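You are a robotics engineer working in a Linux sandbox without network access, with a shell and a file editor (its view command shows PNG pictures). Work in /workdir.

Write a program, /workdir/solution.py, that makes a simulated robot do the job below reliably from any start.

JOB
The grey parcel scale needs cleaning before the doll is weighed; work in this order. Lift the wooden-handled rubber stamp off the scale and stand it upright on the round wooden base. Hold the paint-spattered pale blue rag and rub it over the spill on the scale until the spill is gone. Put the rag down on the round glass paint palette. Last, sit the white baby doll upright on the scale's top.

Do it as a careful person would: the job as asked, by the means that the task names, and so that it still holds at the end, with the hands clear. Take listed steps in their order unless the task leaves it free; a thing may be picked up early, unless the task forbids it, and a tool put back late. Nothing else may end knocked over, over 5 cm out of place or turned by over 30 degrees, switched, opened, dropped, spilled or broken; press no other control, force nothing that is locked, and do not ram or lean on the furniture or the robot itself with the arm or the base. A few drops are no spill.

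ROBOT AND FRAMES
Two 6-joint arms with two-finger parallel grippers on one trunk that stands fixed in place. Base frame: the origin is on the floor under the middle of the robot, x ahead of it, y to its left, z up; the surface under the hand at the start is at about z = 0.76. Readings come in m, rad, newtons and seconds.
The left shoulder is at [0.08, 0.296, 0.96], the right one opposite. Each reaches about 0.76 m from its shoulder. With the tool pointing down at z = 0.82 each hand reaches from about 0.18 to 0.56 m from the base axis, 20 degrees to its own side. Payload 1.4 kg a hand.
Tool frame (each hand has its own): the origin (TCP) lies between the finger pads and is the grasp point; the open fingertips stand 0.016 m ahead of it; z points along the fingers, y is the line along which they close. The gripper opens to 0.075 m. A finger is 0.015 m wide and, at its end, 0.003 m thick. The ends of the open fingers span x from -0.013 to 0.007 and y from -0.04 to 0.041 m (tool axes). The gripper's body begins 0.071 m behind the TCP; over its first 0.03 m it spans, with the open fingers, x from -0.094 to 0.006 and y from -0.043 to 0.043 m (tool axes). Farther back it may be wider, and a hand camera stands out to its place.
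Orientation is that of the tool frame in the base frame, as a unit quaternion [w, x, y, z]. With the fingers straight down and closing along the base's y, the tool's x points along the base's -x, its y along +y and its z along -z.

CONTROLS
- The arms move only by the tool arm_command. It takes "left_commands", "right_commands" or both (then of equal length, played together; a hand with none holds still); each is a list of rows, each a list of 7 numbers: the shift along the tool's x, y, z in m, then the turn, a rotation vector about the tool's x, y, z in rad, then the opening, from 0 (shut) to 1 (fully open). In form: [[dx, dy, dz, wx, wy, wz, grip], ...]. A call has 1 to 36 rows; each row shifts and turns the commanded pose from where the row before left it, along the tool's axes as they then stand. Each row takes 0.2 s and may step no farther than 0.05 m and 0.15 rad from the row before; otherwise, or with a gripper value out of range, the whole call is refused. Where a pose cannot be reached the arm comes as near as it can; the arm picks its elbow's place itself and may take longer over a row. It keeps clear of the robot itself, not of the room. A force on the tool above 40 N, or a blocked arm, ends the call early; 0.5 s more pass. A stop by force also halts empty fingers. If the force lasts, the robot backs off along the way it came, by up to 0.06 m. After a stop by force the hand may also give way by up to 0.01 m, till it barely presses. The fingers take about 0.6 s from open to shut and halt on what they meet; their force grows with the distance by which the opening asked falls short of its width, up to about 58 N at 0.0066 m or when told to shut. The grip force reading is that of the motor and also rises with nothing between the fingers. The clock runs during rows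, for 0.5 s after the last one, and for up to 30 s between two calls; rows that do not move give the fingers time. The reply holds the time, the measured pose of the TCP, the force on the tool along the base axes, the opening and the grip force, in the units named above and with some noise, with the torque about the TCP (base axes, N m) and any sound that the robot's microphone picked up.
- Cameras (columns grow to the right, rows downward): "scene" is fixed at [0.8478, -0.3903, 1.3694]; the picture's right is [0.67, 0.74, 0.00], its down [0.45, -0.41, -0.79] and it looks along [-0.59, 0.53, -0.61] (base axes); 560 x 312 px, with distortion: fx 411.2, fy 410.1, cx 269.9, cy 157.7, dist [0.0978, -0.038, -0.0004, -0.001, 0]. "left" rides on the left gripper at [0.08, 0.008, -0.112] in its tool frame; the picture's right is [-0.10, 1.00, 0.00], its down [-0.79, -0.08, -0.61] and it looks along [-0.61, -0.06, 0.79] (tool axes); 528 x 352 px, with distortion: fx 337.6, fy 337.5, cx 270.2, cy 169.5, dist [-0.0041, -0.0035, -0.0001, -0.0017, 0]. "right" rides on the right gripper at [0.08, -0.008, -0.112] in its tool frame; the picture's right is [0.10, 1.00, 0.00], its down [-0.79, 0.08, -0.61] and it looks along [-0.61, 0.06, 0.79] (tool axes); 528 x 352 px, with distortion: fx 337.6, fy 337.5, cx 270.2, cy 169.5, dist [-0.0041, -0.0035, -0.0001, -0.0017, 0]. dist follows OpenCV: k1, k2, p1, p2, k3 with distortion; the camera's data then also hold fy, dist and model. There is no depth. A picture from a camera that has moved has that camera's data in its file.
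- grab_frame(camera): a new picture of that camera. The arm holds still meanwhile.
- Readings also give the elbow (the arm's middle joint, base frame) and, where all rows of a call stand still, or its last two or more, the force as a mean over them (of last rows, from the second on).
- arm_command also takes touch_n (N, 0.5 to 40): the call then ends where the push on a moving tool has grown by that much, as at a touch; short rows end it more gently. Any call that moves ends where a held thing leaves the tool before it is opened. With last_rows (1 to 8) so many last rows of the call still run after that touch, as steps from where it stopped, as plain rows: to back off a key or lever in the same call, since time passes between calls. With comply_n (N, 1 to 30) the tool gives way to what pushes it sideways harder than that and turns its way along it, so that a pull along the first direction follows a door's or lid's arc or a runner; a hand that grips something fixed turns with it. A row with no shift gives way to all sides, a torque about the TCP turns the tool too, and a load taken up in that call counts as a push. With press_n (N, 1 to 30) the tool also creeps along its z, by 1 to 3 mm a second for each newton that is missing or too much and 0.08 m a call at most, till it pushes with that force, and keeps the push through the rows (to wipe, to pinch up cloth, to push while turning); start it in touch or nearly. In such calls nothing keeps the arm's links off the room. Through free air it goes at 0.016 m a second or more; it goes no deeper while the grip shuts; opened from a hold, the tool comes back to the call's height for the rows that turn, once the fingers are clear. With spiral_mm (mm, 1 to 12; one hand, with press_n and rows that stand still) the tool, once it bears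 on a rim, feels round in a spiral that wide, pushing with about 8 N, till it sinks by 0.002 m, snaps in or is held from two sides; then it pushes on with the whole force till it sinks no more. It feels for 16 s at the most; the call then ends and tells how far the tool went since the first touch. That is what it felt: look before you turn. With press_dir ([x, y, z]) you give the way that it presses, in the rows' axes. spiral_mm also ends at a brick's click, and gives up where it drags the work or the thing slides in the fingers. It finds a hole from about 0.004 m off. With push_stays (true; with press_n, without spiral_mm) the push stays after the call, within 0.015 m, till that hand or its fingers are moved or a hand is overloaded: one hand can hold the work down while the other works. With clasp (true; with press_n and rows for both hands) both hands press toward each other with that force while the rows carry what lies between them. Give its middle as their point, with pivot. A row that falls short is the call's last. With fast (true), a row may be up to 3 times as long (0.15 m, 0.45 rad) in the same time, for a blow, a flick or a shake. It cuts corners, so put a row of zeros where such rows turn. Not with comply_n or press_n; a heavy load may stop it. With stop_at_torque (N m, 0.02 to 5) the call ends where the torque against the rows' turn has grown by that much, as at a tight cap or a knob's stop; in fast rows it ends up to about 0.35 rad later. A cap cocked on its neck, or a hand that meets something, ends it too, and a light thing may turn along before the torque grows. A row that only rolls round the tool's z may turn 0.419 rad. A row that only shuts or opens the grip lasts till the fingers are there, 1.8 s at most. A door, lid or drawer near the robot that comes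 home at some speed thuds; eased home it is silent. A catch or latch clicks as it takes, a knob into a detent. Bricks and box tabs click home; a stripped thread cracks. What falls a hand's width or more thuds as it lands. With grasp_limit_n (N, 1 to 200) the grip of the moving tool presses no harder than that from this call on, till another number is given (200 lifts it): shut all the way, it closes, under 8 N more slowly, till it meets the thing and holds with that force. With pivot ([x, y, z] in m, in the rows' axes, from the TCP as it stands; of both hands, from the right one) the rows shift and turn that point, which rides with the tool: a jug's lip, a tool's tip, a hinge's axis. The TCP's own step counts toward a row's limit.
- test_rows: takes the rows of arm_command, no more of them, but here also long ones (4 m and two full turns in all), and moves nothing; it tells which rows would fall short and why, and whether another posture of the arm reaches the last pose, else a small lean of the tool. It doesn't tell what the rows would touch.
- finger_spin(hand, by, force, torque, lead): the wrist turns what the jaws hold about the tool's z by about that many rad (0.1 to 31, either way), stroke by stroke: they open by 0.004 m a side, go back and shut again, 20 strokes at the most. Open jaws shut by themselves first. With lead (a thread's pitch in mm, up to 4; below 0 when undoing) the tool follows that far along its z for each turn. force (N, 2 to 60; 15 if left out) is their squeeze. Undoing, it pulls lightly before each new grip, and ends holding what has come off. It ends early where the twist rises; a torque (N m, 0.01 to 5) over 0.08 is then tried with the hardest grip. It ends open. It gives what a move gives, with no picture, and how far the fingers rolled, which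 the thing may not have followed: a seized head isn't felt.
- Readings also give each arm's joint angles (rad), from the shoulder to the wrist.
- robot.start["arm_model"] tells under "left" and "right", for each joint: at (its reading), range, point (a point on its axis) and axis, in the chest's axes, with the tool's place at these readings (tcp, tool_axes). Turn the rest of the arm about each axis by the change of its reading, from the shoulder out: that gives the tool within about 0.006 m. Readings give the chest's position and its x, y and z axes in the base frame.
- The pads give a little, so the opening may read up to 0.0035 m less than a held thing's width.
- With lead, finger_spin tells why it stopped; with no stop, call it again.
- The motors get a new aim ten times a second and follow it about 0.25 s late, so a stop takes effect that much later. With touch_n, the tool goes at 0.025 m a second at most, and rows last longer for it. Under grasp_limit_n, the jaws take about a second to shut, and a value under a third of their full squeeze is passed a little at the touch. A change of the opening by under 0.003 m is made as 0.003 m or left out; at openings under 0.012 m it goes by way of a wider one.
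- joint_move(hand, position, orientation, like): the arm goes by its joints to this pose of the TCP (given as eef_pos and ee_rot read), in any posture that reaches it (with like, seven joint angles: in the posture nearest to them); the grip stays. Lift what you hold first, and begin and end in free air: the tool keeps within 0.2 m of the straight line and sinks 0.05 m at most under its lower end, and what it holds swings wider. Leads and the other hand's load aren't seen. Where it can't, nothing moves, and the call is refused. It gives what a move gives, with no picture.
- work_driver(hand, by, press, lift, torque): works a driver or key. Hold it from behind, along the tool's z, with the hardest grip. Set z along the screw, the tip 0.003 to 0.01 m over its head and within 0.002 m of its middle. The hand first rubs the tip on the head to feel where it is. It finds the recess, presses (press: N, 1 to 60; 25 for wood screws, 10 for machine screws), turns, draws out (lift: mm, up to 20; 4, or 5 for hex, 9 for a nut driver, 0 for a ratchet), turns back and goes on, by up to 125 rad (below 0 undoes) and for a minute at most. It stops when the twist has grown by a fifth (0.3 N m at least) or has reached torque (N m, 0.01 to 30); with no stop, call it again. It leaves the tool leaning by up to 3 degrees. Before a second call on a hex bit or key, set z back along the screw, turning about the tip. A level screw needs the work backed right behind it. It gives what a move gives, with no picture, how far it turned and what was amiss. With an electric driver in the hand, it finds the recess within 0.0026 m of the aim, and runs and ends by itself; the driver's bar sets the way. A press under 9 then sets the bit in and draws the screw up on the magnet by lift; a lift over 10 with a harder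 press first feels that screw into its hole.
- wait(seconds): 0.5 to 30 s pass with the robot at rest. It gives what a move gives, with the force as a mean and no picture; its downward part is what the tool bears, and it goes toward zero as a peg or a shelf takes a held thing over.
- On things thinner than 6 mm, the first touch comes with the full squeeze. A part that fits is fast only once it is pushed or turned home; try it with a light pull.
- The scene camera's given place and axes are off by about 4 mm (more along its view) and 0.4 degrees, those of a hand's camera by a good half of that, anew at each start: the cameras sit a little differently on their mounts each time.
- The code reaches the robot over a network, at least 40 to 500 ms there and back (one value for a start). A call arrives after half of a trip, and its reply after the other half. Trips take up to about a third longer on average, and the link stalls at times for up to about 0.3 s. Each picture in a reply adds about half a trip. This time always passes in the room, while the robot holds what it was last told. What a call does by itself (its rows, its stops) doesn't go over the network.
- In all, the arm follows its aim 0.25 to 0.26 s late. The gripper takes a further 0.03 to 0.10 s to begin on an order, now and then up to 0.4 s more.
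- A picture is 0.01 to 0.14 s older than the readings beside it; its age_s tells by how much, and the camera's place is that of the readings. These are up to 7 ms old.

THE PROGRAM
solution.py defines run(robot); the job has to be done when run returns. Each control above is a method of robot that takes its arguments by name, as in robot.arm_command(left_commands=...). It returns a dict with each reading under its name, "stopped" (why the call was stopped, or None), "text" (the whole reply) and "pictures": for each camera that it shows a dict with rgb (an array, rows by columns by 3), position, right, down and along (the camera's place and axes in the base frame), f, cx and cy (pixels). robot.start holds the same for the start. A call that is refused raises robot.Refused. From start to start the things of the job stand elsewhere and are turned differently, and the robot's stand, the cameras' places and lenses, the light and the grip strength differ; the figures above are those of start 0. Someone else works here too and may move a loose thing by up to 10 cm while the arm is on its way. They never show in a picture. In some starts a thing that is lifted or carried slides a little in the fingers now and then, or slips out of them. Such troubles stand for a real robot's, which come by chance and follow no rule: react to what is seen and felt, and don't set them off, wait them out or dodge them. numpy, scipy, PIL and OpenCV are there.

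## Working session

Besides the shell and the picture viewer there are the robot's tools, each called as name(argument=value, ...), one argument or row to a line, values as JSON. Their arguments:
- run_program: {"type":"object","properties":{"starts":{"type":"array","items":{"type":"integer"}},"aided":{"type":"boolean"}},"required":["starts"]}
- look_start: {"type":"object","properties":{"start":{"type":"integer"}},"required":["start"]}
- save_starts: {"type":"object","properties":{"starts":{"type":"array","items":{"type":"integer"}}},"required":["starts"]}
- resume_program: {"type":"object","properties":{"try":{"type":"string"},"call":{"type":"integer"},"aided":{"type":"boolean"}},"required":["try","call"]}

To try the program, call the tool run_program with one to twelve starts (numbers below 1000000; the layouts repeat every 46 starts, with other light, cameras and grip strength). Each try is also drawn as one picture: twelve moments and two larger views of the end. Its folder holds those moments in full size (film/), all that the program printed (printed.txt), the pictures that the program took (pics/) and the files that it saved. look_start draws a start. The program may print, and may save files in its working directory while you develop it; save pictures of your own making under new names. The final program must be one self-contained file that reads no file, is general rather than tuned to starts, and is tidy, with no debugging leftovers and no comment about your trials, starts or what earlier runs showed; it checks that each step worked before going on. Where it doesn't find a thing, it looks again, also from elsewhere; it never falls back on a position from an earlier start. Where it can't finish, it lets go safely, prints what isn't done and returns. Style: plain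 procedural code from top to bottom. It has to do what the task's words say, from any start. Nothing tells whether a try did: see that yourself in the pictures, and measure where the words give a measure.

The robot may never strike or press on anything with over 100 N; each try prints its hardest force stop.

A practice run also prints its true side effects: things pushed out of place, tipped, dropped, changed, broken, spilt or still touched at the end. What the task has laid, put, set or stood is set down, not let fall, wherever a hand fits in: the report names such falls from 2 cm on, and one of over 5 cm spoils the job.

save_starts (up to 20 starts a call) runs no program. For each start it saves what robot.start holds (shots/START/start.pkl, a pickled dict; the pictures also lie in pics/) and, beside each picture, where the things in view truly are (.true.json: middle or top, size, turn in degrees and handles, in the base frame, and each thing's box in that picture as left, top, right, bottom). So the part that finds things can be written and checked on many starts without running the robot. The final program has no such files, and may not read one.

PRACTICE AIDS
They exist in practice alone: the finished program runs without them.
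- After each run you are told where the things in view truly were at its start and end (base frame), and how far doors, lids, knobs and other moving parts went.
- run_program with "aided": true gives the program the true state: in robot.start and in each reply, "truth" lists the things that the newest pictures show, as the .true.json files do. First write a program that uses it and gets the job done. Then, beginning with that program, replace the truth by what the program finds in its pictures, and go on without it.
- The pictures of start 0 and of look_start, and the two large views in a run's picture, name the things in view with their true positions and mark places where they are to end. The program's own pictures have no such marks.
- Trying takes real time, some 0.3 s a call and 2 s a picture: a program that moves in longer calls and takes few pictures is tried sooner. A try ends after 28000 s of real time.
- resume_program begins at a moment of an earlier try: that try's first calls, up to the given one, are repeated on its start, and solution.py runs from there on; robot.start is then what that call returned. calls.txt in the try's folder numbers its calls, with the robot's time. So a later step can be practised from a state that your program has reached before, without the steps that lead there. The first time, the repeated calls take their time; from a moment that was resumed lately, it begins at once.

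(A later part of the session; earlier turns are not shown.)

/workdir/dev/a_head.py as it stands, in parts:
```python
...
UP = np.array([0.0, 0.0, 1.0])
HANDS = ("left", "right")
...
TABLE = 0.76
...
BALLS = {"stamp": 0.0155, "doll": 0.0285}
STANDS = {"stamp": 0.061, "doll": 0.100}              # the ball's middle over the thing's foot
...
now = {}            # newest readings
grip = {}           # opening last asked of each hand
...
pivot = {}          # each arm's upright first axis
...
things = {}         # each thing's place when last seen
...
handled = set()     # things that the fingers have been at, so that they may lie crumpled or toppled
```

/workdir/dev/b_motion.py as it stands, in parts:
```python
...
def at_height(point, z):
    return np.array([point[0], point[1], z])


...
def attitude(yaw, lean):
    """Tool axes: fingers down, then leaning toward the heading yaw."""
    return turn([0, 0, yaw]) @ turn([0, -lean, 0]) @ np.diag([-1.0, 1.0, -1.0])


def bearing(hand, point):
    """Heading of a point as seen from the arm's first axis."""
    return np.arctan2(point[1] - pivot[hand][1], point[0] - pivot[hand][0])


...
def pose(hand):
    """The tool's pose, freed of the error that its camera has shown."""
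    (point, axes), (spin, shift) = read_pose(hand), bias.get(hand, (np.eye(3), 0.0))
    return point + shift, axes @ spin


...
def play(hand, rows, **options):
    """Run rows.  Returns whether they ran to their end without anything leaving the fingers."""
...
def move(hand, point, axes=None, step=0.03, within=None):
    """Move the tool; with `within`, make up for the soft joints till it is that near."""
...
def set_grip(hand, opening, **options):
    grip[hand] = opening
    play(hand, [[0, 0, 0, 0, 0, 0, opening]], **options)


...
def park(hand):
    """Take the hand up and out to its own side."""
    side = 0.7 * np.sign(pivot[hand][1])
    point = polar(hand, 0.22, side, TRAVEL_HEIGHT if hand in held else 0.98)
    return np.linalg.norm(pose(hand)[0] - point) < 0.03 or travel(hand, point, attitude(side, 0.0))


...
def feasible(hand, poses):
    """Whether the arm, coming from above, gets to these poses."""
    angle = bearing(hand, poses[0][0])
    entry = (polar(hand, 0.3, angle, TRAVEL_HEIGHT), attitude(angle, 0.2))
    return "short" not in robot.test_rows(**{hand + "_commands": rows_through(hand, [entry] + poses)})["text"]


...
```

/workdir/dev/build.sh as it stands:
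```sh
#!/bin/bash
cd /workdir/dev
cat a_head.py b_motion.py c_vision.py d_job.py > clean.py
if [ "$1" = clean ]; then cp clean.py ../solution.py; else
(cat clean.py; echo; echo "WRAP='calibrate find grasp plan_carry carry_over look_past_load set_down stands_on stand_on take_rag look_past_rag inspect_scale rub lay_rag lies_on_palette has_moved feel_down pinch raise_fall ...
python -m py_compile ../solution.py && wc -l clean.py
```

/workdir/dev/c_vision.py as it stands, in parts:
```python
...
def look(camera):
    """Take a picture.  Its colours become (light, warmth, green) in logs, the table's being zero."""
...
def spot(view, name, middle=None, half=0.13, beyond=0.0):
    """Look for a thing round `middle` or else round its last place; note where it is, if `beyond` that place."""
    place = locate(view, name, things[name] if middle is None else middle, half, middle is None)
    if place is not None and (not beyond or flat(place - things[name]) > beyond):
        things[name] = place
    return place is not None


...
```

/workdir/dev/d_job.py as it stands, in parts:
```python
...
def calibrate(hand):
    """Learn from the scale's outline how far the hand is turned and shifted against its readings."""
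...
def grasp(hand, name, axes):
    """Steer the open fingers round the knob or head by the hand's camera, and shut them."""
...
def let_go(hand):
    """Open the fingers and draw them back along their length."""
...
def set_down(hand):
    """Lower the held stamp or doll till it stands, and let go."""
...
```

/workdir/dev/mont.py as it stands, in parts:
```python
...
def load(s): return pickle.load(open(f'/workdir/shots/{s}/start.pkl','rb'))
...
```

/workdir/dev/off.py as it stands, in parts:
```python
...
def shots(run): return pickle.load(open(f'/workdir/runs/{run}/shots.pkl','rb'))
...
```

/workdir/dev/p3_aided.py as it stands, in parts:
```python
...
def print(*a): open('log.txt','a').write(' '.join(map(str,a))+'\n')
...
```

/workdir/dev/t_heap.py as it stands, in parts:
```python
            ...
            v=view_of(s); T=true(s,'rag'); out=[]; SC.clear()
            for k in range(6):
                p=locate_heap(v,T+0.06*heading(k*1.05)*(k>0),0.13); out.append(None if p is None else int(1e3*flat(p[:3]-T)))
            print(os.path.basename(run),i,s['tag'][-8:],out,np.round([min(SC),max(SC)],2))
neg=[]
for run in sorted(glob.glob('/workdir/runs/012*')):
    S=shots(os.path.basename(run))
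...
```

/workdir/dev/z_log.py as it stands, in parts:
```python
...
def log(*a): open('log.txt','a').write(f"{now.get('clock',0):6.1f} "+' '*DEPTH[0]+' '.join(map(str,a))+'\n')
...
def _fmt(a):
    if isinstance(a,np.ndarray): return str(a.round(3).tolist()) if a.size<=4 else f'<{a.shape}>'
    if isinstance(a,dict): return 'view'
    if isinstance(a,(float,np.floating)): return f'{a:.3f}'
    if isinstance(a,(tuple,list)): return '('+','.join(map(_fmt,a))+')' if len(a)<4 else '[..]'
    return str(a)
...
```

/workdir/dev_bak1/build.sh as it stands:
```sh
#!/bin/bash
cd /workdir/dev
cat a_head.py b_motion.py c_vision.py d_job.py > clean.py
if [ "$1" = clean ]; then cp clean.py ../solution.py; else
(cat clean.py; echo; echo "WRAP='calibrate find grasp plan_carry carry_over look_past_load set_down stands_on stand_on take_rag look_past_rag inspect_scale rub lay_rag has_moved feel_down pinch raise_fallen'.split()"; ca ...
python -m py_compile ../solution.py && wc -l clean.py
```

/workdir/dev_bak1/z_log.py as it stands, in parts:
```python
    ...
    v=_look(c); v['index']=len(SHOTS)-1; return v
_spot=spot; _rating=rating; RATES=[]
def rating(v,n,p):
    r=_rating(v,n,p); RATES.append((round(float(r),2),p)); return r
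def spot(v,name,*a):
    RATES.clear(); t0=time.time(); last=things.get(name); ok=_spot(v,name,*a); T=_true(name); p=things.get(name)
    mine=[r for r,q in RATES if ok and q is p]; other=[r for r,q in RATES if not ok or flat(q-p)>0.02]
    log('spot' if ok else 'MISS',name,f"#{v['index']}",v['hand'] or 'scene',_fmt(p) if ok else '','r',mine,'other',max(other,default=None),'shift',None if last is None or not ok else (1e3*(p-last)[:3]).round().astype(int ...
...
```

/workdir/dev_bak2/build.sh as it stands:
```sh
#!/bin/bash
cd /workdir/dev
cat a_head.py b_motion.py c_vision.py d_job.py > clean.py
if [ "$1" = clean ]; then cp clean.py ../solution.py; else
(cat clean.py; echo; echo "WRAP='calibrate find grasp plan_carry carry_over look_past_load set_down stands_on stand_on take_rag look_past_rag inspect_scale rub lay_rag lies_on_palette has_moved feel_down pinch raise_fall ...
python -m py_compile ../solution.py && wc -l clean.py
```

```bash
cd /workdir/runs; for d in 015*; do echo == $d; grep DROP $d/log.txt | cut -c1-170; tail -n 2 $d/calls.txt | cut -c1-150; done; ls 015_start2300; python - <<'E'
import pickle
S=pickle.load(open('/workdir/runs/015_start2300/shots.pkl','rb'))
for t in S[-1]['truth']: print(t)
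E
```

```text
== 015_start2300
  70.4 DROP stamp 0 [0.509, -0.032, 0.881] ball [0.448, 0.084, 0.776] body [0.451, 0.063, 0.776] tilt 89 axis [0.141, -0.99, 0.0]
 121.5 DROP doll 0 [0.3, 0.058, 0.914] ball [0.188, -0.038, 0.796] body [0.244, -0.008, 0.788] tilt 84 axis [0.875, 0.469, -0.125]
90 130.4 s grab_frame
91 134.8 s arm_command
== 015_start2302
  54.7 DROP stamp 0 [0.581, -0.039, 0.886] ball [0.568, 0.007, 0.821] body [0.568, 0.007, 0.799] tilt 0 axis [0.0, 0.0, -1.0]
  85.3 DROP stamp 1 [0.485, -0.06, 0.883] ball [0.523, -0.027, 0.821] body [0.523, -0.027, 0.799] tilt 0 axis [0.0, 0.0, -1.0]
 111.1 DROP stamp 2 [0.439, -0.096, 0.896] ball [0.42, -0.009, 0.776] body [0.434, -0.026, 0.776] tilt 89 axis [0.636, -0.772, 0.0]
 140.9 DROP doll 0 [0.406, 0.123, 0.927] ball [0.374, 0.079, 0.878] body [0.375, 0.081, 0.813] tilt 0 axis [0.015, 0.031, -0.999]
 172.2 DROP doll 1 [0.425, 0.153, 0.949] ball [0.415, 0.126, 0.878] body [0.416, 0.127, 0.813] tilt 0 axis [0.015, 0.015, -1.0]
208 207.4 s arm_command
209 212.3 s arm_command
== 015_start2303
  52.2 DROP stamp 0 [0.418, -0.087, 0.87] ball [0.464, -0.009, 0.776] body [0.444, -0.018, 0.776] tilt 89 axis [-0.912, -0.41, 0.0]
  83.2 DROP doll 0 [0.309, 0.053, 0.917] ball [0.302, 0.012, 0.878] body [0.304, 0.011, 0.813] tilt 0 axis [0.031, -0.015, -0.999]
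 103.3 DROP doll 1 [0.306, 0.089, 0.934] ball [0.305, 0.056, 0.878] body [0.306, 0.055, 0.813] tilt 0 axis [0.015, -0.015, -1.0]
 124.2 DROP doll 2 [0.295, 0.086, 0.961] ball [0.449, 0.152, 0.788] body [0.411, 0.1, 0.797] tilt 98 axis [-0.584, -0.8, 0.138]
121 127.9 s grab_frame
122 132.1 s arm_command
== 015_start2305
  51.3 DROP stamp 0 [0.53, 0.005, 0.883] ball [0.558, 0.019, 0.787] body [0.537, 0.021, 0.782] tilt 78 axis [-0.969, 0.092, -0.231]
  85.6 DROP doll 0 [0.354, 0.102, 0.932] ball [0.364, 0.053, 0.878] body [0.364, 0.055, 0.813] tilt 0 axis [0.0, 0.031, -1.0]
 121.5 DROP doll 1 [0.347, 0.142, 0.939] ball [0.358, 0.086, 0.878] body [0.357, 0.088, 0.813] tilt 0 axis [-0.015, 0.031, -0.999]
 143.2 DROP doll 2 [0.338, 0.146, 0.961] ball [0.353, 0.268, 0.789] body [0.334, 0.207, 0.802] tilt 102 axis [-0.291, -0.936, 0.199]
147 146.6 s grab_frame
148 151.4 s arm_command
== 015_start2307
  61.1 DROP stamp 0 [0.556, -0.156, 0.861] ball [0.531, -0.105, 0.821] body [0.531, -0.105, 0.799] tilt 0 axis [0.0, 0.0, -1.0]
  89.7 DROP stamp 1 [0.487, -0.139, 0.908] ball [0.503, -0.117, 0.821] body [0.503, -0.117, 0.799] tilt 0 axis [0.0, 0.0, -1.0]
 121.2 DROP stamp 2 [0.5, -0.141, 0.92] ball [0.506, -0.119, 0.821] body [0.506, -0.119, 0.799] tilt 0 axis [0.0, 0.0, -1.0]
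 146.2 DROP stamp 3 [0.501, -0.133, 0.922] ball [0.498, -0.117, 0.821] body [0.498, -0.117, 0.799] tilt 0 axis [0.0, 0.0, -1.0]
 175.9 DROP doll 0 [0.424, -0.021, 0.918] ball [0.391, -0.178, 0.795] body [0.389, -0.114, 0.786] tilt 84 axis [-0.031, 0.99, -0.139]
150 181.8 s grab_frame
151 184.6 s arm_command
== 015_start2310
  59.0 DROP stamp 0 [0.466, -0.071, 0.874] ball [0.445, -0.013, 0.821] body [0.445, -0.013, 0.799] tilt 0 axis [0.0, 0.0, -1.0]
  85.8 DROP stamp 1 [0.332, -0.144, 0.881] ball [0.356, -0.098, 0.821] body [0.356, -0.098, 0.799] tilt 0 axis [0.0, 0.0, -1.0]
 109.3 DROP stamp 2 [0.332, -0.142, 0.915] ball [0.352, -0.097, 0.821] body [0.352, -0.097, 0.799] tilt 0 axis [0.0, 0.0, -1.0]
 136.3 DROP stamp 3 [0.337, -0.145, 0.914] ball [0.356, -0.101, 0.821] body [0.356, -0.101, 0.799] tilt 0 axis [0.0, 0.0, -1.0]
 161.2 DROP doll 0 [0.306, -0.037, 0.915] ball [0.3, -0.061, 0.86] body [0.302, -0.061, 0.795] tilt 0 axis [0.031, 0.0, -1.0]
 196.0 DROP doll 2 [0.297, 0.05, 0.93] ball [0.384, 0.137, 0.811] body [0.352, 0.081, 0.805] tilt 86 axis [-0.494, -0.865, -0.093]
192 199.6 s grab_frame
193 203.7 s arm_command
calls.txt
film
film.png
log.txt
pics
printed.txt
shots.pkl
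solution.py
{'name': 'rubber stamp', 'centre': [0.451, 0.063, 0.776], 'size': [0.062, 0.032, 0.078], 'yaw': 9.0, 'tilt': 89, 'foot_top_z': [0.759, 0.792], 'handles': [[0.448, 0.084, 0.776]]}
{'name': 'display base', 'top': [0.501, -0.034, 0.771], 'size': [0.072, 0.072], 'yaw': 106.0}
{'name': 'paint rag', 'centre': [0.253, 0.358, 0.761], 'corners': [[0.356, 0.268, 0.761], [0.341, 0.465, 0.761], [0.143, 0.451, 0.761], [0.158, 0.254, 0.761]], 'top_z': 0.762, 'own_corners': [[0.143, 0.451, 0.761], [0.158, 0.254, 0.761], [0.356, 0.268, 0.761], [0.341, 0.465, 0.761]], 'lies_open': 1.0}
{'name': 'glass lid palette', 'centre': [0.493, 0.36, 0.768], 'size': [0.169, 0.169, 0.016], 'yaw': -159.0, 'tilt': 0, 'foot_top_z': [0.76, 0.776]}
{'name': 'baby doll', 'centre': [0.245, -0.007, 0.788], 'size': [0.062, 0.057, 0.071], 'yaw': -71.0, 'tilt': 84, 'foot_top_z': [0.742, 0.833]}
{'name': 'parcel scale pan', 'top': [0.298, 0.12, 0.778], 'size': [0.146, 0.14], 'yaw': -90.0}
{'name': 'parcel scale', 'centre': [0.28, 0.12, 0.769], 'size': [0.17, 0.22, 0.018], 'yaw': -90.0, 'tilt': 0, 'foot_top_z': [0.76, 0.778]}
{'name': 'doll left arm', 'centre': [0.237, -0.004, 0.827], 'handles': [[0.247, -0.012, 0.838]], 'moves': 'turns', 'axis': [0.2, -0.58, -0.79], 'pivot': [0.223, 0.0, 0.811], 'now': -0.0, 'shut_open': [0.0, 60.0]}
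{'name': 'doll head', 'centre': [0.188, -0.038, 0.796], 'handles': [[0.188, -0.038, 0.796]], 'moves': 'turns', 'axis': [-0.89, -0.45, 0.11], 'pivot': [0.277, 0.007, 0.785], 'now': -0.5, 'shut_open': [0.0, 90.0]}
{'name': 'doll left leg', 'centre': [0.274, -0.003, 0.824], 'handles': [[0.285, -0.017, 0.839]], 'moves': 'turns', 'axis': [-0.2, 0.58, 0.79], 'pivot': [0.264, 0.008, 0.804], 'now': 0.0, 'shut_open': [0.0, 80.0]}
{'name': 'display base', 'centre': [0.501, -0.034, 0.766], 'size': [0.102, 0.102, 0.012], 'yaw': 106.0, 'tilt': 0, 'foot_top_z': [0.76, 0.772]}
{'name': 'doll right arm', 'centre': [0.25, -0.044, 0.772], 'handles': [[0.261, -0.054, 0.779]], 'moves': 'turns', 'axis': [0.2, -0.58, -0.79], 'pivot': [0.233, -0.031, 0.768], 'now': 0.0, 'shut_open': [0.0, 60.0]}
{'name': 'doll right leg', 'centre': [0.284, -0.032, 0.783], 'handles': [[0.295, -0.048, 0.796]], 'moves': 'turns', 'axis': [-0.2, 0.58, 0.79], 'pivot': [0.271, -0.013, 0.776], 'now': 0.0, 'shut_open': [0.0, 80.0]}
{'name': 'silicone finger cap', 'centre': [0.53, 0.601, 0.767], 'size': [0.037, 0.021, 0.018], 'yaw': -161.0, 'tilt': 15, 'foot_top_z': [0.755, 0.78]}
{'name': 'moss bag', 'centre': [0.529, 0.09, 0.77], 'corners': [[0.582, 0.045, 0.761], [0.583, 0.134, 0.767], [0.476, 0.131, 0.769], [0.48, 0.046, 0.769]], 'top_z': 0.784}
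{'name': 'glue gun trigger', 'centre': [0.563, 0.649, 0.777], 'handles': [[0.578, 0.644, 0.777]], 'moves': 'turns', 'axis': [0.0, 0.0, -1.0], 'pivot': [0.578, 0.683, 0.777], 'now': -0.0, 'shut_open': [0.0, 17.0]}
{'name': 'parcel scale tare button', 'centre': [0.194, 0.065, 0.779], 'handles': [[0.194, 0.065, 0.78]], 'moves': 'slides', 'axis': [0.0, 0.0, -1.0], 'now': -0.0, 'shut_open': [0.0, 0.002]}
{'name': 'yarn hair strip', 'centre': [0.653, 0.436, 0.761], 'corners': [[0.69, 0.467, 0.761], [0.642, 0.492, 0.761], [0.614, 0.418, 0.761], [0.652, 0.383, 0.761]], 'top_z': 0.761, 'own_corners': [[0.642, 0.492, 0.761], [0.62, 0.407, 0.761], [0.685, 0.41, 0.761], [0.69, 0.467, 0.761]], 'lies_open': 1.0}
{'name': 'glue trimming', 'centre': [0.602, 0.188, 0.761], 'corners': [[0.618, 0.184, 0.761], [0.588, 0.2, 0.761], [0.585, 0.198, 0.761], [0.614, 0.18, 0.761]], 'top_z': 0.761, 'own_corners': [[0.588, 0.2, 0.761], [0.603, 0.182, 0.761], [0.614, 0.18, 0.761], [0.616, 0.187, 0.761]], 'lies_open': 1.0}
{'name': 'yarn comb', 'centre': [0.67, -0.04, 0.762], 'size': [0.175, 0.04, 0.004], 'yaw': -82.0, 'tilt': 0, 'foot_top_z': [0.76, 0.764]}
{'name': 'spare glue stick', 'centre': [0.741, 0.015, 0.768], 'size': [0.1, 0.011, 0.011], 'yaw': -95.0, 'tilt': 0, 'foot_top_z': [0.763, 0.774]}
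{'name': 'button', 'centre': [0.757, -0.093, 0.765], 'size': [0.019, 0.019, 0.004], 'yaw': -86.0, 'tilt': 0, 'foot_top_z': [0.763, 0.767]}
```

```bash
cd /workdir/dev; cat > f_sw.py <<'E'

def info(name):
    if name=='doll': b=LAST['baby doll',False]; return np.array(LAST['doll head',False]['centre']),np.array(b['centre']),b.get('tilt')
    b=LAST['rubber stamp',False]; return np.array(b['handles'][0]),np.array(b['centre']),b.get('tilt')
def swing(hand,name):
    ball,body,tilt=info(name)
    if not tilt or tilt<30: return
    h=np.arctan2(*(body-ball)[1::-1]); handled.add(name); things[name]=np.append(ball,h)
    b=bearing(hand,ball); yaw=b+(h-b+np.pi/2)%np.pi-np.pi/2
    for lean in (0,0.15,-0.15,0.3,-0.3):
        axes=attitude(yaw,lean)
        if feasible(hand,[(ball+0.12*UP,axes),(ball,axes)]): break
    else: log('infeasible'); return
    log('plan',name,_fmt(ball),'h',h,'yaw',yaw,'b',b,'lean',lean)
    ok=grasp(hand,name,axes); log('truth',info(name),'mine',_fmt(things[name]))
    if not ok: let_go(hand); return
    p=pose(hand)[0]
    for lim in (8,4,2,1):
        set_grip(hand,0.0,grasp_limit_n=lim)
        if lim==8: move(hand,at_height(p,0.778+STANDS[name]+0.02),step=0.01)
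        now.update(robot.wait(seconds=1.5)); look(hand); look('scene')
        log('LIM',lim,info(name),now[hand+'_opening'],now[hand+'_finger_force'],_fmt(pose(hand)[0]))
    set_grip(hand,0.0,grasp_limit_n=30)
    if hand in held: set_down(hand)
    look(hand); look('scene'); log('FINAL',info(name))
def job(r):
    global robot
    robot=r; now.update(r.start)
    for hand in HANDS:
        grip[hand]=1.0; pivot[hand]=np.array([0.06,0.296*(1 if hand=='left' else -1),0.96])
    if 'arm_model' in r.start: log(r.start['arm_model'])
    view = look("scene")
    for name in ("scale", "base", "palette", "rag"): spot(view, name, np.array([0.42, 0.05, TABLE]), 0.42)
    calibrate('right')
    for name in ('doll','stamp'):
        try: swing('right',name)
        except KeyError as e: log('no truth',e)
    park('right')
_run=job
E
./build.sh f_sw.py
```

```text
1080 clean.py
```

resume_program(
  try="015_start2303",
  call=122,
  aided=true,
)

```text
start 2303: the program ran to its end; ended at 188 s after 59 calls; force stops 0; side effects: doll tipped; stamp tipped; picture: runs/016_start2303/film.png
truly, at the start (base frame, m): rubber stamp middle [0.346, 0.081, 0.817], turned 130.0 degrees; display base top [0.458, -0.197, 0.771], turned 18.0 degrees; paint rag middle [0.253, 0.308, 0.761], its own corners [[0.143, 0.401, 0.761], [0.158, 0.204, 0.761], [0.356, 0.218, 0.761], [0.341, 0.415, 0.761]], 100% lying open; glass lid palette middle [0.502, 0.33, 0.768], turned -99.0 degrees; baby doll middle [0.303, -0.243, 0.795], turned 2.0 degrees; parcel scale pan top [0.298, 0.07, 0.778], turned -90.0 degrees; doll head middle [0.303, -0.241, 0.86], turned to -0.0 degrees (shut 0.0, open 90.0); doll left arm middle [0.268, -0.226, 0.805], turned to -0.0 degrees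 (shut 0.0, open 60.0); doll right arm middle [0.337, -0.224, 0.805], turned to -0.0 degrees (shut 0.0, open 60.0); parcel scale middle [0.28, 0.07, 0.769], turned -90.0 degrees; silicone finger cap middle [0.448, 0.457, 0.767], turned 161.0 degrees; doll left leg middle [0.276, -0.213, 0.771], turned to -0.0 degrees (shut 0.0, open 80.0); doll right leg middle [0.327, -0.211, 0.771], turned to -0.0 degrees (shut 0.0, open 80.0); glue trimming middle [0.602, 0.138, 0.761], its own corners [[0.588, 0.15, 0.761], [0.603, 0.132, 0.761], [0.614, 0.13, 0.761], [0.616, 0.137, 0.761]], 100% lying open; silicone finger cap middle [0.5, 0.473, 0.767], turned -137.0 degrees; moss bag middle [0.529, 0.04, 0.77]
truly, at the end (base frame, m): rubber stamp middle [0.385, -0.033, 0.776], turned 130.0 degrees; display base top [0.458, -0.197, 0.771], turned 18.0 degrees; paint rag middle [0.253, 0.308, 0.761], its own corners [[0.143, 0.401, 0.761], [0.158, 0.204, 0.761], [0.356, 0.218, 0.761], [0.341, 0.415, 0.761]], 100% lying open; glass lid palette middle [0.502, 0.33, 0.768], turned -99.0 degrees; baby doll middle [0.403, 0.109, 0.787], turned -175.0 degrees; parcel scale pan top [0.288, 0.074, 0.778], turned -91.0 degrees; silicone finger cap middle [0.448, 0.457, 0.767], turned 161.0 degrees; silicone finger cap middle [0.5, 0.473, 0.767], turned -137.0 degrees; doll head middle [0.409, 0.173, 0.796], turned to -0.2 degrees (shut 0.0, open 90.0); display base middle [0.458, -0.197, 0.766], turned 18.0 degrees; doll right arm middle [0.397, 0.115, 0.827], turned to -0.0 degrees (shut 0.0, open 60.0); parcel scale middle [0.27, 0.074, 0.769], turned -91.0 degrees
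truly, parts that move: doll head turns from 0 (shut) to 90 (open) degrees: -0 at the start, -0.2 to 0.1 on the way, -0.2 at the end; doll left arm turns from 0 (shut) to 60 (open) degrees: -0 at the start, -0 to -0 on the way, 0 at the end; doll right arm turns from 0 (shut) to 60 (open) degrees: -0 at the start, -0 to -0 on the way, -0 at the end; doll left leg turns from 0 (shut) to 80 (open) degrees: -0 at the start, -0 to -0 on the way, 0 at the end; doll right leg turns from 0 (shut) to 80 (open) degrees: -0 at the start, -0 to -0 on the way, 0 at the end; parcel scale tare button slides from 0 (shut) to 2 (open) mm: -0 at the start, -0 to -0 on the way, -0 at the end
```

```bash
cd /workdir/runs/016_start2303; cut -c1-330 log.txt
```

```text
 132.1 {'left': {'at': [0.13177, 0.42673, 0.0, 1.45595, 1.27549, 1.57865, 0.1323], 'range': [[-2.58309, 3.01942], [-1.53589, 2.05949], [0.0, 0.0], [0.03491, 3.05433], [-1.53589, 1.53589], [0.03491, 3.10669], [-2.05949, 2.05949]], 'point': [[0.06, 0.3, -0.0409], [0.0798, 0.2973, 0.0], [0.0798, 0.2973, 0.0], [0.1882, 0.283, 0.2403
 132.1 spot scale #0 scene [0.283, 0.066, 0.778, 0.017] r [0.54] other 0.3 shift None err None 1.2s
 132.1 spot base #0 scene [0.465, -0.2, 0.772, 0.222] r [0.86] other 0.14 shift None err [ 7 -3  6] 0.1s
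 132.1 spot palette #0 scene [0.515, 0.33, 0.773, -0.011] r [0.62] other 0.24 shift None err [13  0  5] 0.2s
 132.1 spot rag #0 scene [0.255, 0.305, 0.762, 0.065] r [0.52] other 0.57 shift None err [ 2 -3  1] 0.3s
 132.1 > calibrate right
 132.1  > find scale right
 137.7   spot scale #1 right [0.285, 0.06, 0.785, 6.237] r [0.81] other 0.52 shift [ 2 -6  7] err [  5 -10  16] 1.8s
 137.7  < find view 
 137.7 < calibrate True bias [ 0.3 -1.1 -3.7] [0.003, 0.002, -0.007]
 137.7 infeasible
 137.7 plan stamp [0.464, -0.009, 0.776] h -2.718738727456853 yaw 0.42285392613294026 b 0.6176691492277622 lean 0.3
 137.7 > grasp right stamp <(3, 3)>
 143.3  spot stamp #2 right [0.468, -0.009, 0.772, 3.578] r [0.96] other None shift [ 4  0 -4] err [ 4  0 -4] 0.7s
 145.5  spot stamp #3 right [0.467, -0.007, 0.773, 3.578] r [0.98] other None shift [-1  1  1] err [ 3  2 -3] 0.7s
 145.5  MOVED baby doll [0.411 0.1   0.797] -> [0.408 0.09  0.8  ] 157.0 92
 150.2  spot stamp #4 right [0.462, -0.004, 0.772, 3.578] r [0.95] other None shift [-4  3  0] err [-2  5 -4] 0.7s
 154.2  spot stamp #5 right [0.46, -0.003, 0.771, 3.578] r [0.96] other None shift [-2  1 -1] err [-4  6 -5] 0.6s
 158.1  spot stamp #6 right [0.454, -0.005, 0.767, 3.578] r [0.96] other None shift [-6 -2 -4] err [-10   4  -9] 0.6s
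 158.1  MOVED rubber stamp [ 0.444 -0.018  0.776] -> [ 0.438 -0.011  0.776] 126.0 89
 158.1  MOVED baby doll [0.408 0.092 0.8  ] -> [0.405 0.118 0.798] 149.0 99
 161.2 < grasp True tcp [0.451, 0.004, 0.767] op 0.03 28.4 Fz 23.9 rubber stamp:[0.438, -0.011, 0.776] tilt 89 baby doll:[0.405, 0.118, 0.798] tilt 99
 161.2 truth (array([0.456, 0.002, 0.776]), array([ 0.438, -0.011,  0.776]), 89) mine [0.454, -0.005, 0.767, 3.578]
 167.1 LIM 8 (array([ 0.401, -0.018,  0.779]), array([ 0.385, -0.033,  0.783]), 99) 0.03 6.5 [0.402, -0.016, 0.777]
 170.1 LIM 4 (array([ 0.401, -0.018,  0.779]), array([ 0.385, -0.033,  0.783]), 99) 0.03 7.1 [0.402, -0.016, 0.777]
 173.7 LIM 2 (array([ 0.401, -0.018,  0.779]), array([ 0.385, -0.033,  0.783]), 99) 0.03 5.8 [0.402, -0.016, 0.777]
 177.3 LIM 1 (array([ 0.401, -0.018,  0.779]), array([ 0.385, -0.033,  0.783]), 99) 0.03 5.7 [0.403, -0.016, 0.777]
 178.8 > set_down right
 178.8  > feel_down right 0.801
 179.6  < feel_down False tcp [0.403, -0.015, 0.774] op 0.0295 26.4 Fz 2.7
 180.4  MOVED rubber stamp [ 0.386 -0.032  0.781] -> [ 0.385 -0.033  0.776] 130.0 89
 180.4  MOVED baby doll [0.405 0.118 0.798] -> [0.404 0.117 0.793] 161.0 95
 180.4  MOVED parcel scale [0.279 0.07  0.769] -> [0.276 0.073 0.769] -90.0 0
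 181.6  MOVED baby doll [0.404 0.117 0.793] -> [0.403 0.109 0.787] -175.0 83
 181.6  MOVED parcel scale [0.276 0.073 0.769] -> [0.27  0.074 0.769] -91.0 0
 182.9 < set_down None tcp [0.393, -0.014, 0.839] op 0.075 0.0 Fz -1.9 rubber stamp:[0.385, -0.033, 0.776] tilt 89 baby doll:[0.403, 0.109, 0.787] tilt 83
 182.9 FINAL (array([ 0.401, -0.019,  0.776]), array([ 0.385, -0.033,  0.776]), 89)
 188.4 END
```

View /workdir/runs/016_start2303/film.png

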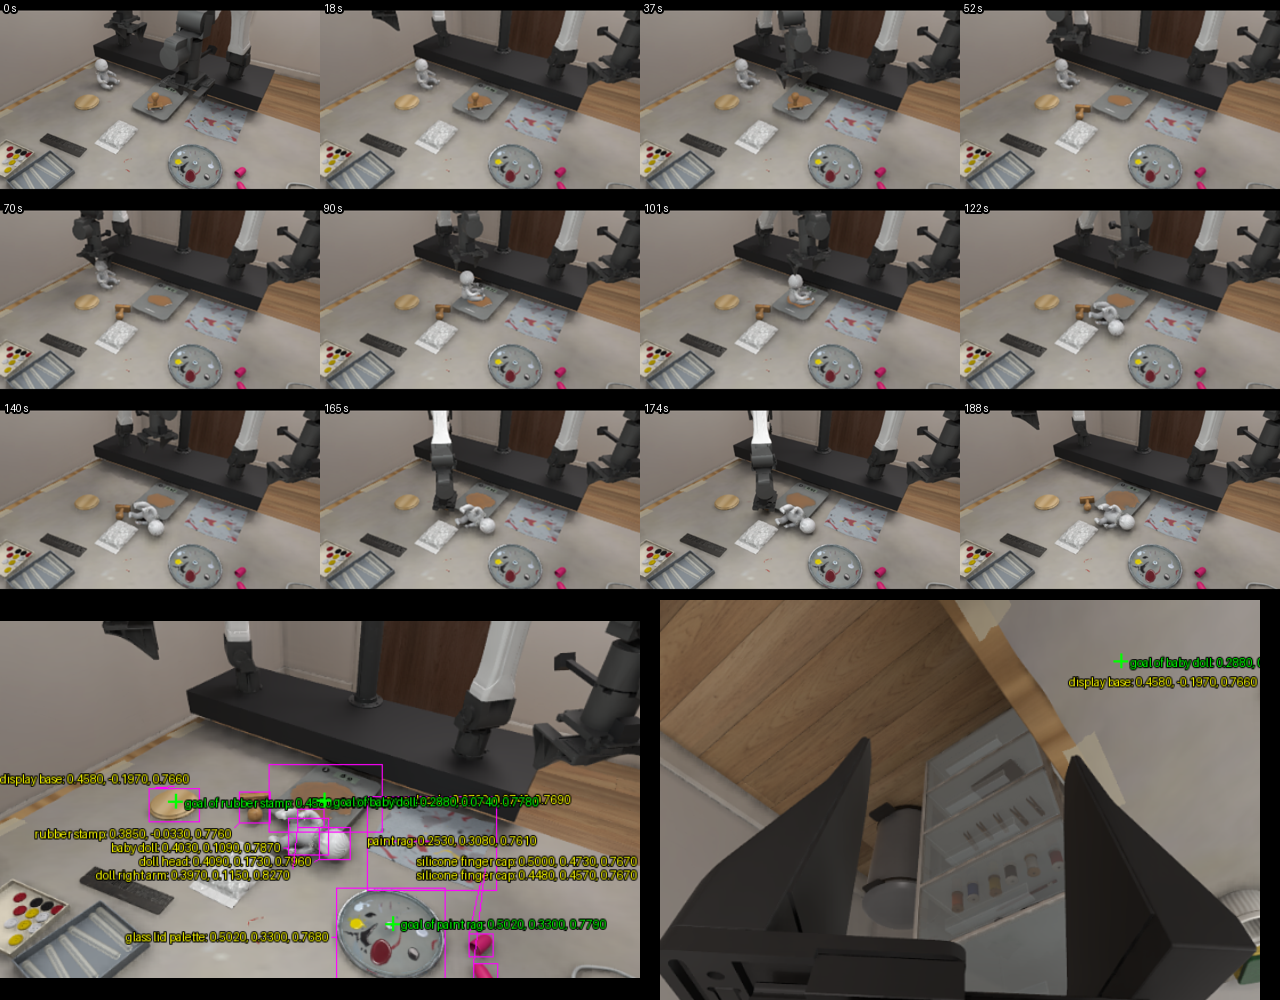

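```bash
cd /workdir/dev; python - <<'E'
s=open('f_sw.py').read()
s=s.replace("def swing(","""_spot=spot
def spot(view,name,*a,**k):
    ok=_spot(view,name,*a,**k)
    if ok and name in BALLS: things[name][2]=max(things[name][2],0.785)
    return ok
def swing(""").replace("things[name]=np.append(ball,h)","ball[2]=max(ball[2],0.785); things[name]=np.append(ball,h)").replace("    if 'arm_model' in r.start: log(r.start['arm_model'])\n","")
s=s.replace("for lim in (8,4,2,1):","for lim in (8,3,1):").replace("    set_grip(hand,0.0,grasp_limit_n=30)\n","""    for k in range(6):
        grip[hand]=min(1,(now[hand+'_opening']+0.0005*k)/0.075); play(hand,[[0,0,0,0,0,0,grip[hand]]]*3,grasp_limit_n=200); look(hand); log('OPEN',k,grip[hand]*0.075,info(name),now[hand+'_opening'],now[hand+'_finger_force'])
        if info(name)[2]<30: break
    set_grip(hand,0.0,grasp_limit_n=30)
""")
open('f_sw.py','w').write(s)
E
./build.sh f_sw.py
```

```text
1080 clean.py
```

resume_program(
  try="015_start2307",
  call=151,
  aided=true,
)

```text
start 2307: the program ran to its end; ended at 253 s after 52 calls; force stops 0; side effects: doll tipped; stamp was dropped, not set down; rubber stamp was let fall 5 cm into its place; picture: runs/017_start2307/film.png
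truly, at the start (base frame, m): rubber stamp middle [0.509, 0.059, 0.817], turned 3.0 degrees; display base top [0.555, -0.183, 0.771], turned -66.0 degrees; paint rag middle [0.403, 0.308, 0.761], its own corners [[0.293, 0.401, 0.761], [0.308, 0.204, 0.761], [0.506, 0.218, 0.761], [0.491, 0.415, 0.761]], 100% lying open; glass lid palette middle [0.641, 0.302, 0.768], turned 89.0 degrees; baby doll middle [0.325, -0.243, 0.795], turned -10.0 degrees; parcel scale pan top [0.448, 0.07, 0.778], turned -90.0 degrees; doll head middle [0.325, -0.241, 0.86], turned to -0.0 degrees (shut 0.0, open 90.0); doll right arm middle [0.362, -0.231, 0.805], turned to -0.0 degrees (shut 0.0, open 60.0); doll left arm middle [0.294, -0.219, 0.805], turned to -0.0 degrees (shut 0.0, open 60.0); doll right leg middle [0.356, -0.217, 0.771], turned to -0.0 degrees (shut 0.0, open 80.0); doll left leg middle [0.305, -0.208, 0.771], turned to -0.0 degrees (shut 0.0, open 80.0); parcel scale middle [0.43, 0.07, 0.769], turned -90.0 degrees; parcel scale tare button middle [0.344, 0.015, 0.779], slid to -0.0 (shut 0.0, open 0.002); display base middle [0.555, -0.183, 0.766], turned -66.0 degrees; moss bag middle [0.679, 0.04, 0.77]; silicone finger cap middle [0.598, 0.457, 0.767], turned 161.0 degrees
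truly, at the end (base frame, m): rubber stamp middle [0.498, -0.117, 0.799], turned -8.0 degrees; display base top [0.557, -0.185, 0.771], turned -66.0 degrees; paint rag middle [0.403, 0.308, 0.761], its own corners [[0.293, 0.401, 0.761], [0.308, 0.204, 0.761], [0.506, 0.218, 0.761], [0.491, 0.415, 0.761]], 100% lying open; glass lid palette middle [0.641, 0.302, 0.768], turned 89.0 degrees; baby doll middle [0.403, -0.192, 0.786], turned 6.0 degrees; parcel scale pan top [0.448, 0.07, 0.778], turned -90.0 degrees; doll head middle [0.402, -0.256, 0.795], turned to -0.1 degrees (shut 0.0, open 90.0); doll right arm middle [0.414, -0.197, 0.825], turned to -0.0 degrees (shut 0.0, open 60.0); doll left arm middle [0.366, -0.203, 0.775], turned to -0.0 degrees (shut 0.0, open 60.0); doll right leg middle [0.399, -0.163, 0.823], turned to 0.1 degrees (shut 0.0, open 80.0); doll left leg middle [0.363, -0.167, 0.786], turned to 0.0 degrees (shut 0.0, open 80.0); silicone finger cap middle [0.598, 0.457, 0.767], turned 161.0 degrees
truly, parts that move: doll head turns from 0 (shut) to 90 (open) degrees: -0 at the start, -0.1 to -0 on the way, -0.1 at the end; doll right arm turns from 0 (shut) to 60 (open) degrees: -0 at the start, -0 to -0 on the way, -0 at the end; doll left arm turns from 0 (shut) to 60 (open) degrees: -0 at the start, -0 to -0 on the way, -0 at the end; doll right leg turns from 0 (shut) to 80 (open) degrees: -0 at the start, -0 to 0.1 on the way, 0.1 at the end; doll left leg turns from 0 (shut) to 80 (open) degrees: -0 at the start, -0 to -0 on the way, 0 at the end; parcel scale tare button slides from 0 (shut) to 2 (open) mm: -0 at the start, -0 to -0 on the way, -0 at the end
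```

resume_program(
  try="015_start2303",
  call=122,
  aided=true,
)

```text
start 2303: the program ran to its end; ended at 182 s after 54 calls; force stops 0; side effects: doll tipped; stamp tipped; stamp was dropped, not set down; rubber stamp was let fall 7 cm into its place; picture: runs/018_start2303/film.png
truly, at the start (base frame, m): rubber stamp middle [0.346, 0.081, 0.817], turned 130.0 degrees; display base top [0.458, -0.197, 0.771], turned 18.0 degrees; paint rag middle [0.253, 0.308, 0.761], its own corners [[0.143, 0.401, 0.761], [0.158, 0.204, 0.761], [0.356, 0.218, 0.761], [0.341, 0.415, 0.761]], 100% lying open; glass lid palette middle [0.502, 0.33, 0.768], turned -99.0 degrees; baby doll middle [0.303, -0.243, 0.795], turned 2.0 degrees; parcel scale pan top [0.298, 0.07, 0.778], turned -90.0 degrees; doll head middle [0.303, -0.241, 0.86], turned to -0.0 degrees (shut 0.0, open 90.0); doll left arm middle [0.268, -0.226, 0.805], turned to -0.0 degrees (shut 0.0, open 60.0); doll right arm middle [0.337, -0.224, 0.805], turned to -0.0 degrees (shut 0.0, open 60.0); parcel scale middle [0.28, 0.07, 0.769], turned -90.0 degrees; silicone finger cap middle [0.448, 0.457, 0.767], turned 161.0 degrees; doll left leg middle [0.276, -0.213, 0.771], turned to -0.0 degrees (shut 0.0, open 80.0); doll right leg middle [0.327, -0.211, 0.771], turned to -0.0 degrees (shut 0.0, open 80.0); glue trimming middle [0.602, 0.138, 0.761], its own corners [[0.588, 0.15, 0.761], [0.603, 0.132, 0.761], [0.614, 0.13, 0.761], [0.616, 0.137, 0.761]], 100% lying open; silicone finger cap middle [0.5, 0.473, 0.767], turned -137.0 degrees; moss bag middle [0.529, 0.04, 0.77]
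truly, at the end (base frame, m): rubber stamp middle [0.44, -0.017, 0.776], turned 118.0 degrees; display base top [0.458, -0.197, 0.771], turned 18.0 degrees; paint rag middle [0.253, 0.308, 0.761], its own corners [[0.143, 0.401, 0.761], [0.158, 0.204, 0.761], [0.356, 0.218, 0.761], [0.341, 0.415, 0.761]], 100% lying open; glass lid palette middle [0.502, 0.33, 0.768], turned -99.0 degrees; baby doll middle [0.409, 0.102, 0.796], turned 147.0 degrees; parcel scale pan top [0.298, 0.07, 0.778], turned -90.0 degrees; silicone finger cap middle [0.448, 0.457, 0.767], turned 161.0 degrees; silicone finger cap middle [0.5, 0.473, 0.767], turned -137.0 degrees; silicone finger cap middle [0.53, 0.551, 0.767], turned -161.0 degrees; display base middle [0.458, -0.197, 0.766], turned 18.0 degrees; doll head middle [0.431, 0.162, 0.788], turned to -0.2 degrees (shut 0.0, open 90.0); glue gun trigger middle [0.563, 0.599, 0.777], turned to -0.0 degrees (shut 0.0, open 17.0); doll right arm middle [0.415, 0.116, 0.833], turned to 0.0 degrees (shut 0.0, open 60.0); loaded glue stick middle [0.533, 0.686, 0.777], slid to 0.0 (shut 0.0, open 0.11); glue gun switch middle [0.573, 0.644, 0.795], slid to 0.008 (shut 0.0, open 0.008); hot glue gun middle [0.579, 0.592, 0.777], turned -30.0 degrees
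truly, parts that move: doll head turns from 0 (shut) to 90 (open) degrees: -0 at the start, -0.2 to -0 on the way, -0.2 at the end; doll left arm turns from 0 (shut) to 60 (open) degrees: -0 at the start, -0 to -0 on the way, -0 at the end; doll right arm turns from 0 (shut) to 60 (open) degrees: -0 at the start, -0 to -0 on the way, 0 at the end; doll left leg turns from 0 (shut) to 80 (open) degrees: -0 at the start, -0 to -0 on the way, 0 at the end; doll right leg turns from 0 (shut) to 80 (open) degrees: -0 at the start, -0 to -0 on the way, 0 at the end; glue gun trigger turns from 0 (shut) to 17 (open) degrees: -0 at the start, -0 to -0 on the way, -0 at the end; loaded glue stick slides from 0 (shut) to 110 (open) mm: 0 at the start, 0 to 0 on the way, 0 at the end; glue gun switch slides from 0 (shut) to 8 (open) mm: 8 at the start, 8 to 8 on the way, 8 at the end
```

```bash
cd /workdir/runs/; cut -c1-230 017*/log.txt | tail -n +9;  cut -c1-230 018*/log.txt | tail -n +9
```

```text
 190.3 < calibrate True bias [-1.   4.4  2.6] [0.008, -0.017, -0.003]
 190.3 plan doll [0.391, -0.178, 0.795] h 1.602036160225165 yaw 1.6020361602251647 b 0.3424496678957778 lean 0
 190.3 > grasp right doll <(3, 3)>
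 196.9  spot doll #2 right [0.406, -0.19, 0.793, 1.658] r [0.92] other None shift [ 15 -12  -2] err [ 15 -12  -2] 1.1s
 199.9  spot doll #3 right [0.403, -0.186, 0.785, 1.658] r [0.64] other None shift [-3  4 -8] err [ 12  -8 -10] 1.2s
 202.5  spot doll #4 right [0.402, -0.183, 0.786, 1.658] r [0.71] other None shift [-1  3  1] err [11 -5 -9] 1.3s
 205.7  MOVED baby doll [ 0.388 -0.113  0.787] -> [ 0.397 -0.114  0.787] 1.0 84
 208.7  spot doll #5 right [0.399, -0.184, 0.793, 1.658] r [0.72] other None shift [-4 -1  7] err [ 9 -6 -2] 1.0s
 213.8  spot doll #6 right [0.4, -0.183, 0.792, 1.833] r [0.64] other None shift [ 1  1 -1] err [ 8 -3 -3] 1.1s
 217.1 < grasp True tcp [0.401, -0.188, 0.792] op 0.0542 26.9 Fz 0.1 rubber stamp:[0.498, -0.117, 0.799] tilt 0 baby doll:[0.401, -0.116, 0.786] tilt 84
 217.1 truth (array([ 0.392, -0.18 ,  0.795]), array([ 0.401, -0.116,  0.786]), 84) mine [0.4, -0.183, 0.792, 1.833]
 223.7 LIM 8 (array([ 0.393, -0.176,  0.897]), array([ 0.4  , -0.138,  0.846]), 38) 0.0547 7.9 [0.402, -0.187, 0.895]
 227.6 LIM 3 (array([ 0.393, -0.175,  0.898]), array([ 0.4  , -0.143,  0.843]), 32) 0.0549 5.8 [0.401, -0.187, 0.895]
 231.5 LIM 1 (array([ 0.393, -0.175,  0.9  ]), array([ 0.4  , -0.147,  0.842]), 28) 0.0549 5.9 [0.402, -0.187, 0.897]
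 234.2 OPEN 0 0.0549 (array([ 0.402, -0.256,  0.795]), array([ 0.403, -0.192,  0.786]), 84) 0.0549 0.0
 235.9 OPEN 1 0.0554 (array([ 0.402, -0.256,  0.795]), array([ 0.403, -0.192,  0.786]), 84) 0.0549 0.1
 237.6 OPEN 2 0.0559 (array([ 0.402, -0.256,  0.795]), array([ 0.403, -0.192,  0.786]), 84) 0.0549 0.0
 239.3 OPEN 3 0.0564 (array([ 0.402, -0.256,  0.795]), array([ 0.403, -0.192,  0.786]), 84) 0.0549 0.0
 241.0 OPEN 4 0.0569 (array([ 0.402, -0.256,  0.795]), array([ 0.403, -0.192,  0.786]), 84) 0.058 0.1
 242.7 OPEN 5 0.060500000000000005 (array([ 0.402, -0.256,  0.795]), array([ 0.403, -0.192,  0.786]), 84) 0.0609 0.1
 246.4 STOP right doll None [] [0.403, -0.185, 0.9] 0.0
 246.4 FINAL (array([ 0.402, -0.256,  0.795]), array([ 0.403, -0.192,  0.786]), 84)
 252.8 END
 137.4 < calibrate True bias [ 0.2 -1.2 -3.7] [0.003, 0.002, -0.008]
 137.4 infeasible
 137.4 plan stamp [0.464, -0.009, 0.785] h -2.718738727456853 yaw 0.42285392613294026 b 0.6176691492277622 lean 0.3
 137.4 > grasp right stamp <(3, 3)>
 142.3  spot stamp #2 right [0.467, -0.009, 0.772, 3.578] r [0.93] other None shift [  3   0 -13] err [ 3  0 -4] 0.7s
 144.7  spot stamp #3 right [0.467, -0.008, 0.772, 3.578] r [0.97] other None shift [ -1   1 -13] err [ 3  1 -4] 0.7s
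 147.6  spot stamp #4 right [0.465, -0.005, 0.772, 3.578] r [0.97] other None shift [ -2   3 -13] err [ 1  4 -4] 0.6s
 149.8  spot stamp #5 right [0.464, -0.004, 0.773, 3.578] r [0.96] other None shift [ -1   1 -12] err [ 0  5 -3] 0.6s
 153.1 < grasp True tcp [0.462, -0.005, 0.782] op 0.0305 27.7 Fz 0.6 rubber stamp:[0.443, -0.017, 0.776] tilt 89 baby doll:[0.409, 0.102, 0.796] tilt 98
 153.1 truth (array([ 0.462, -0.007,  0.776]), array([ 0.443, -0.017,  0.776]), 89) mine [0.464, -0.004, 0.785, 3.578]
 158.7 LIM 8 (array([ 0.46 , -0.008,  0.838]), array([ 0.441, -0.018,  0.838]), 90) 0.0305 5.8 [0.46, -0.007, 0.845]
 161.7 LIM 3 (array([ 0.46 , -0.008,  0.838]), array([ 0.441, -0.018,  0.838]), 89) 0.0305 6.1 [0.46, -0.006, 0.845]
 165.5 LIM 1 (array([ 0.46 , -0.007,  0.843]), array([ 0.441, -0.017,  0.842]), 89) 0.0305 5.2 [0.46, -0.006, 0.85]
 167.4 OPEN 0 0.0305 (array([ 0.46 , -0.007,  0.776]), array([ 0.44 , -0.017,  0.776]), 89) 0.0305 0.0
 168.7 OPEN 1 0.031 (array([ 0.46 , -0.007,  0.776]), array([ 0.44 , -0.017,  0.776]), 89) 0.0305 0.0
 169.9 OPEN 2 0.0315 (array([ 0.46 , -0.007,  0.776]), array([ 0.44 , -0.017,  0.776]), 89) 0.0305 0.1
 171.2 OPEN 3 0.032 (array([ 0.46 , -0.007,  0.776]), array([ 0.44 , -0.017,  0.776]), 89) 0.0305 0.1
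 172.5 OPEN 4 0.0325 (array([ 0.46 , -0.007,  0.776]), array([ 0.44 , -0.017,  0.776]), 89) 0.0335 0.0
 173.8 OPEN 5 0.036000000000000004 (array([ 0.46 , -0.007,  0.776]), array([ 0.44 , -0.017,  0.776]), 89) 0.0365 0.1
 175.9 STOP right stamp None [] [0.461, -0.006, 0.851] 0.0
 175.9 FINAL (array([ 0.46 , -0.007,  0.776]), array([ 0.44 , -0.017,  0.776]), 89)
 181.6 END
```

```bash
cd /workdir/dev; python - <<'E'
s=open('f_sw.py').read()
i=s.index("    for lim in (8,3,1)"); j=s.index("    if hand in held: set_down")
s=s[:i]+"""    log('SHUT',now[hand+'_opening'],now[hand+'_finger_force'])
    move(hand,at_height(p,0.778+STANDS[name]+0.02),step=0.006)
    for k in range(2):
        now.update(robot.wait(seconds=1.5)); look(hand); look('scene')
        log('UP',k,info(name),now[hand+'_opening'],now[hand+'_finger_force'],_fmt(pose(hand)[0]))
        q=pose(hand)[0]
        for _ in range(3):
            move(hand,q+0.045*UP,step=0.05); move(hand,q,step=0.05)
"""+s[j:]
s=s.replace("def swing(","""_set_grip=set_grip
def set_grip(hand,opening,**o):
    if o: o['grasp_limit_n']=1
    return _set_grip(hand,opening,**o)
def swing(""")
open('f_sw.py','w').write(s)
E
./build.sh f_sw.py
```

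```text
1080 clean.py
```

resume_program(
  try="015_start2307",
  call=151,
  aided=true,
)

```text
start 2307: the program ran to its end; ended at 250 s after 46 calls; force stops 0; side effects: stamp was dropped, not set down; rubber stamp was let fall 5 cm into its place; picture: runs/019_start2307/film.png
truly, at the start (base frame, m): rubber stamp middle [0.509, 0.059, 0.817], turned 3.0 degrees; display base top [0.555, -0.183, 0.771], turned -66.0 degrees; paint rag middle [0.403, 0.308, 0.761], its own corners [[0.293, 0.401, 0.761], [0.308, 0.204, 0.761], [0.506, 0.218, 0.761], [0.491, 0.415, 0.761]], 100% lying open; glass lid palette middle [0.641, 0.302, 0.768], turned 89.0 degrees; baby doll middle [0.325, -0.243, 0.795], turned -10.0 degrees; parcel scale pan top [0.448, 0.07, 0.778], turned -90.0 degrees; doll head middle [0.325, -0.241, 0.86], turned to -0.0 degrees (shut 0.0, open 90.0); doll right arm middle [0.362, -0.231, 0.805], turned to -0.0 degrees (shut 0.0, open 60.0); doll left arm middle [0.294, -0.219, 0.805], turned to -0.0 degrees (shut 0.0, open 60.0); doll right leg middle [0.356, -0.217, 0.771], turned to -0.0 degrees (shut 0.0, open 80.0); doll left leg middle [0.305, -0.208, 0.771], turned to -0.0 degrees (shut 0.0, open 80.0); parcel scale middle [0.43, 0.07, 0.769], turned -90.0 degrees; parcel scale tare button middle [0.344, 0.015, 0.779], slid to -0.0 (shut 0.0, open 0.002); display base middle [0.555, -0.183, 0.766], turned -66.0 degrees; moss bag middle [0.679, 0.04, 0.77]; silicone finger cap middle [0.598, 0.457, 0.767], turned 161.0 degrees
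truly, at the end (base frame, m): rubber stamp middle [0.498, -0.117, 0.799], turned -8.0 degrees; display base top [0.557, -0.185, 0.771], turned -66.0 degrees; paint rag middle [0.403, 0.308, 0.761], its own corners [[0.293, 0.401, 0.761], [0.308, 0.204, 0.761], [0.506, 0.218, 0.761], [0.491, 0.415, 0.761]], 100% lying open; glass lid palette middle [0.641, 0.302, 0.768], turned 89.0 degrees; baby doll middle [0.385, -0.183, 0.795], turned 51.0 degrees; parcel scale pan top [0.448, 0.07, 0.778], turned -90.0 degrees; doll left arm middle [0.349, -0.198, 0.805], turned to -0.0 degrees (shut 0.0, open 60.0); doll head middle [0.383, -0.182, 0.86], turned to 0.2 degrees (shut 0.0, open 90.0); doll left leg middle [0.345, -0.183, 0.771], turned to 0.0 degrees (shut 0.0, open 80.0); doll right arm middle [0.393, -0.145, 0.805], turned to 0.0 degrees (shut 0.0, open 60.0); doll right leg middle [0.377, -0.144, 0.771], turned to 0.0 degrees (shut 0.0, open 80.0); silicone finger cap middle [0.598, 0.457, 0.767], turned 161.0 degrees
truly, parts that move: doll head turns from 0 (shut) to 90 (open) degrees: -0 at the start, -0 to 0.2 on the way, 0.2 at the end; doll right arm turns from 0 (shut) to 60 (open) degrees: -0 at the start, -0 to -0 on the way, 0 at the end; doll left arm turns from 0 (shut) to 60 (open) degrees: -0 at the start, -0 to -0 on the way, -0 at the end; doll right leg turns from 0 (shut) to 80 (open) degrees: -0 at the start, -0 to -0 on the way, 0 at the end; doll left leg turns from 0 (shut) to 80 (open) degrees: -0 at the start, -0 to -0 on the way, 0 at the end; parcel scale tare button slides from 0 (shut) to 2 (open) mm: -0 at the start, -0 to -0 on the way, -0 at the end
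```

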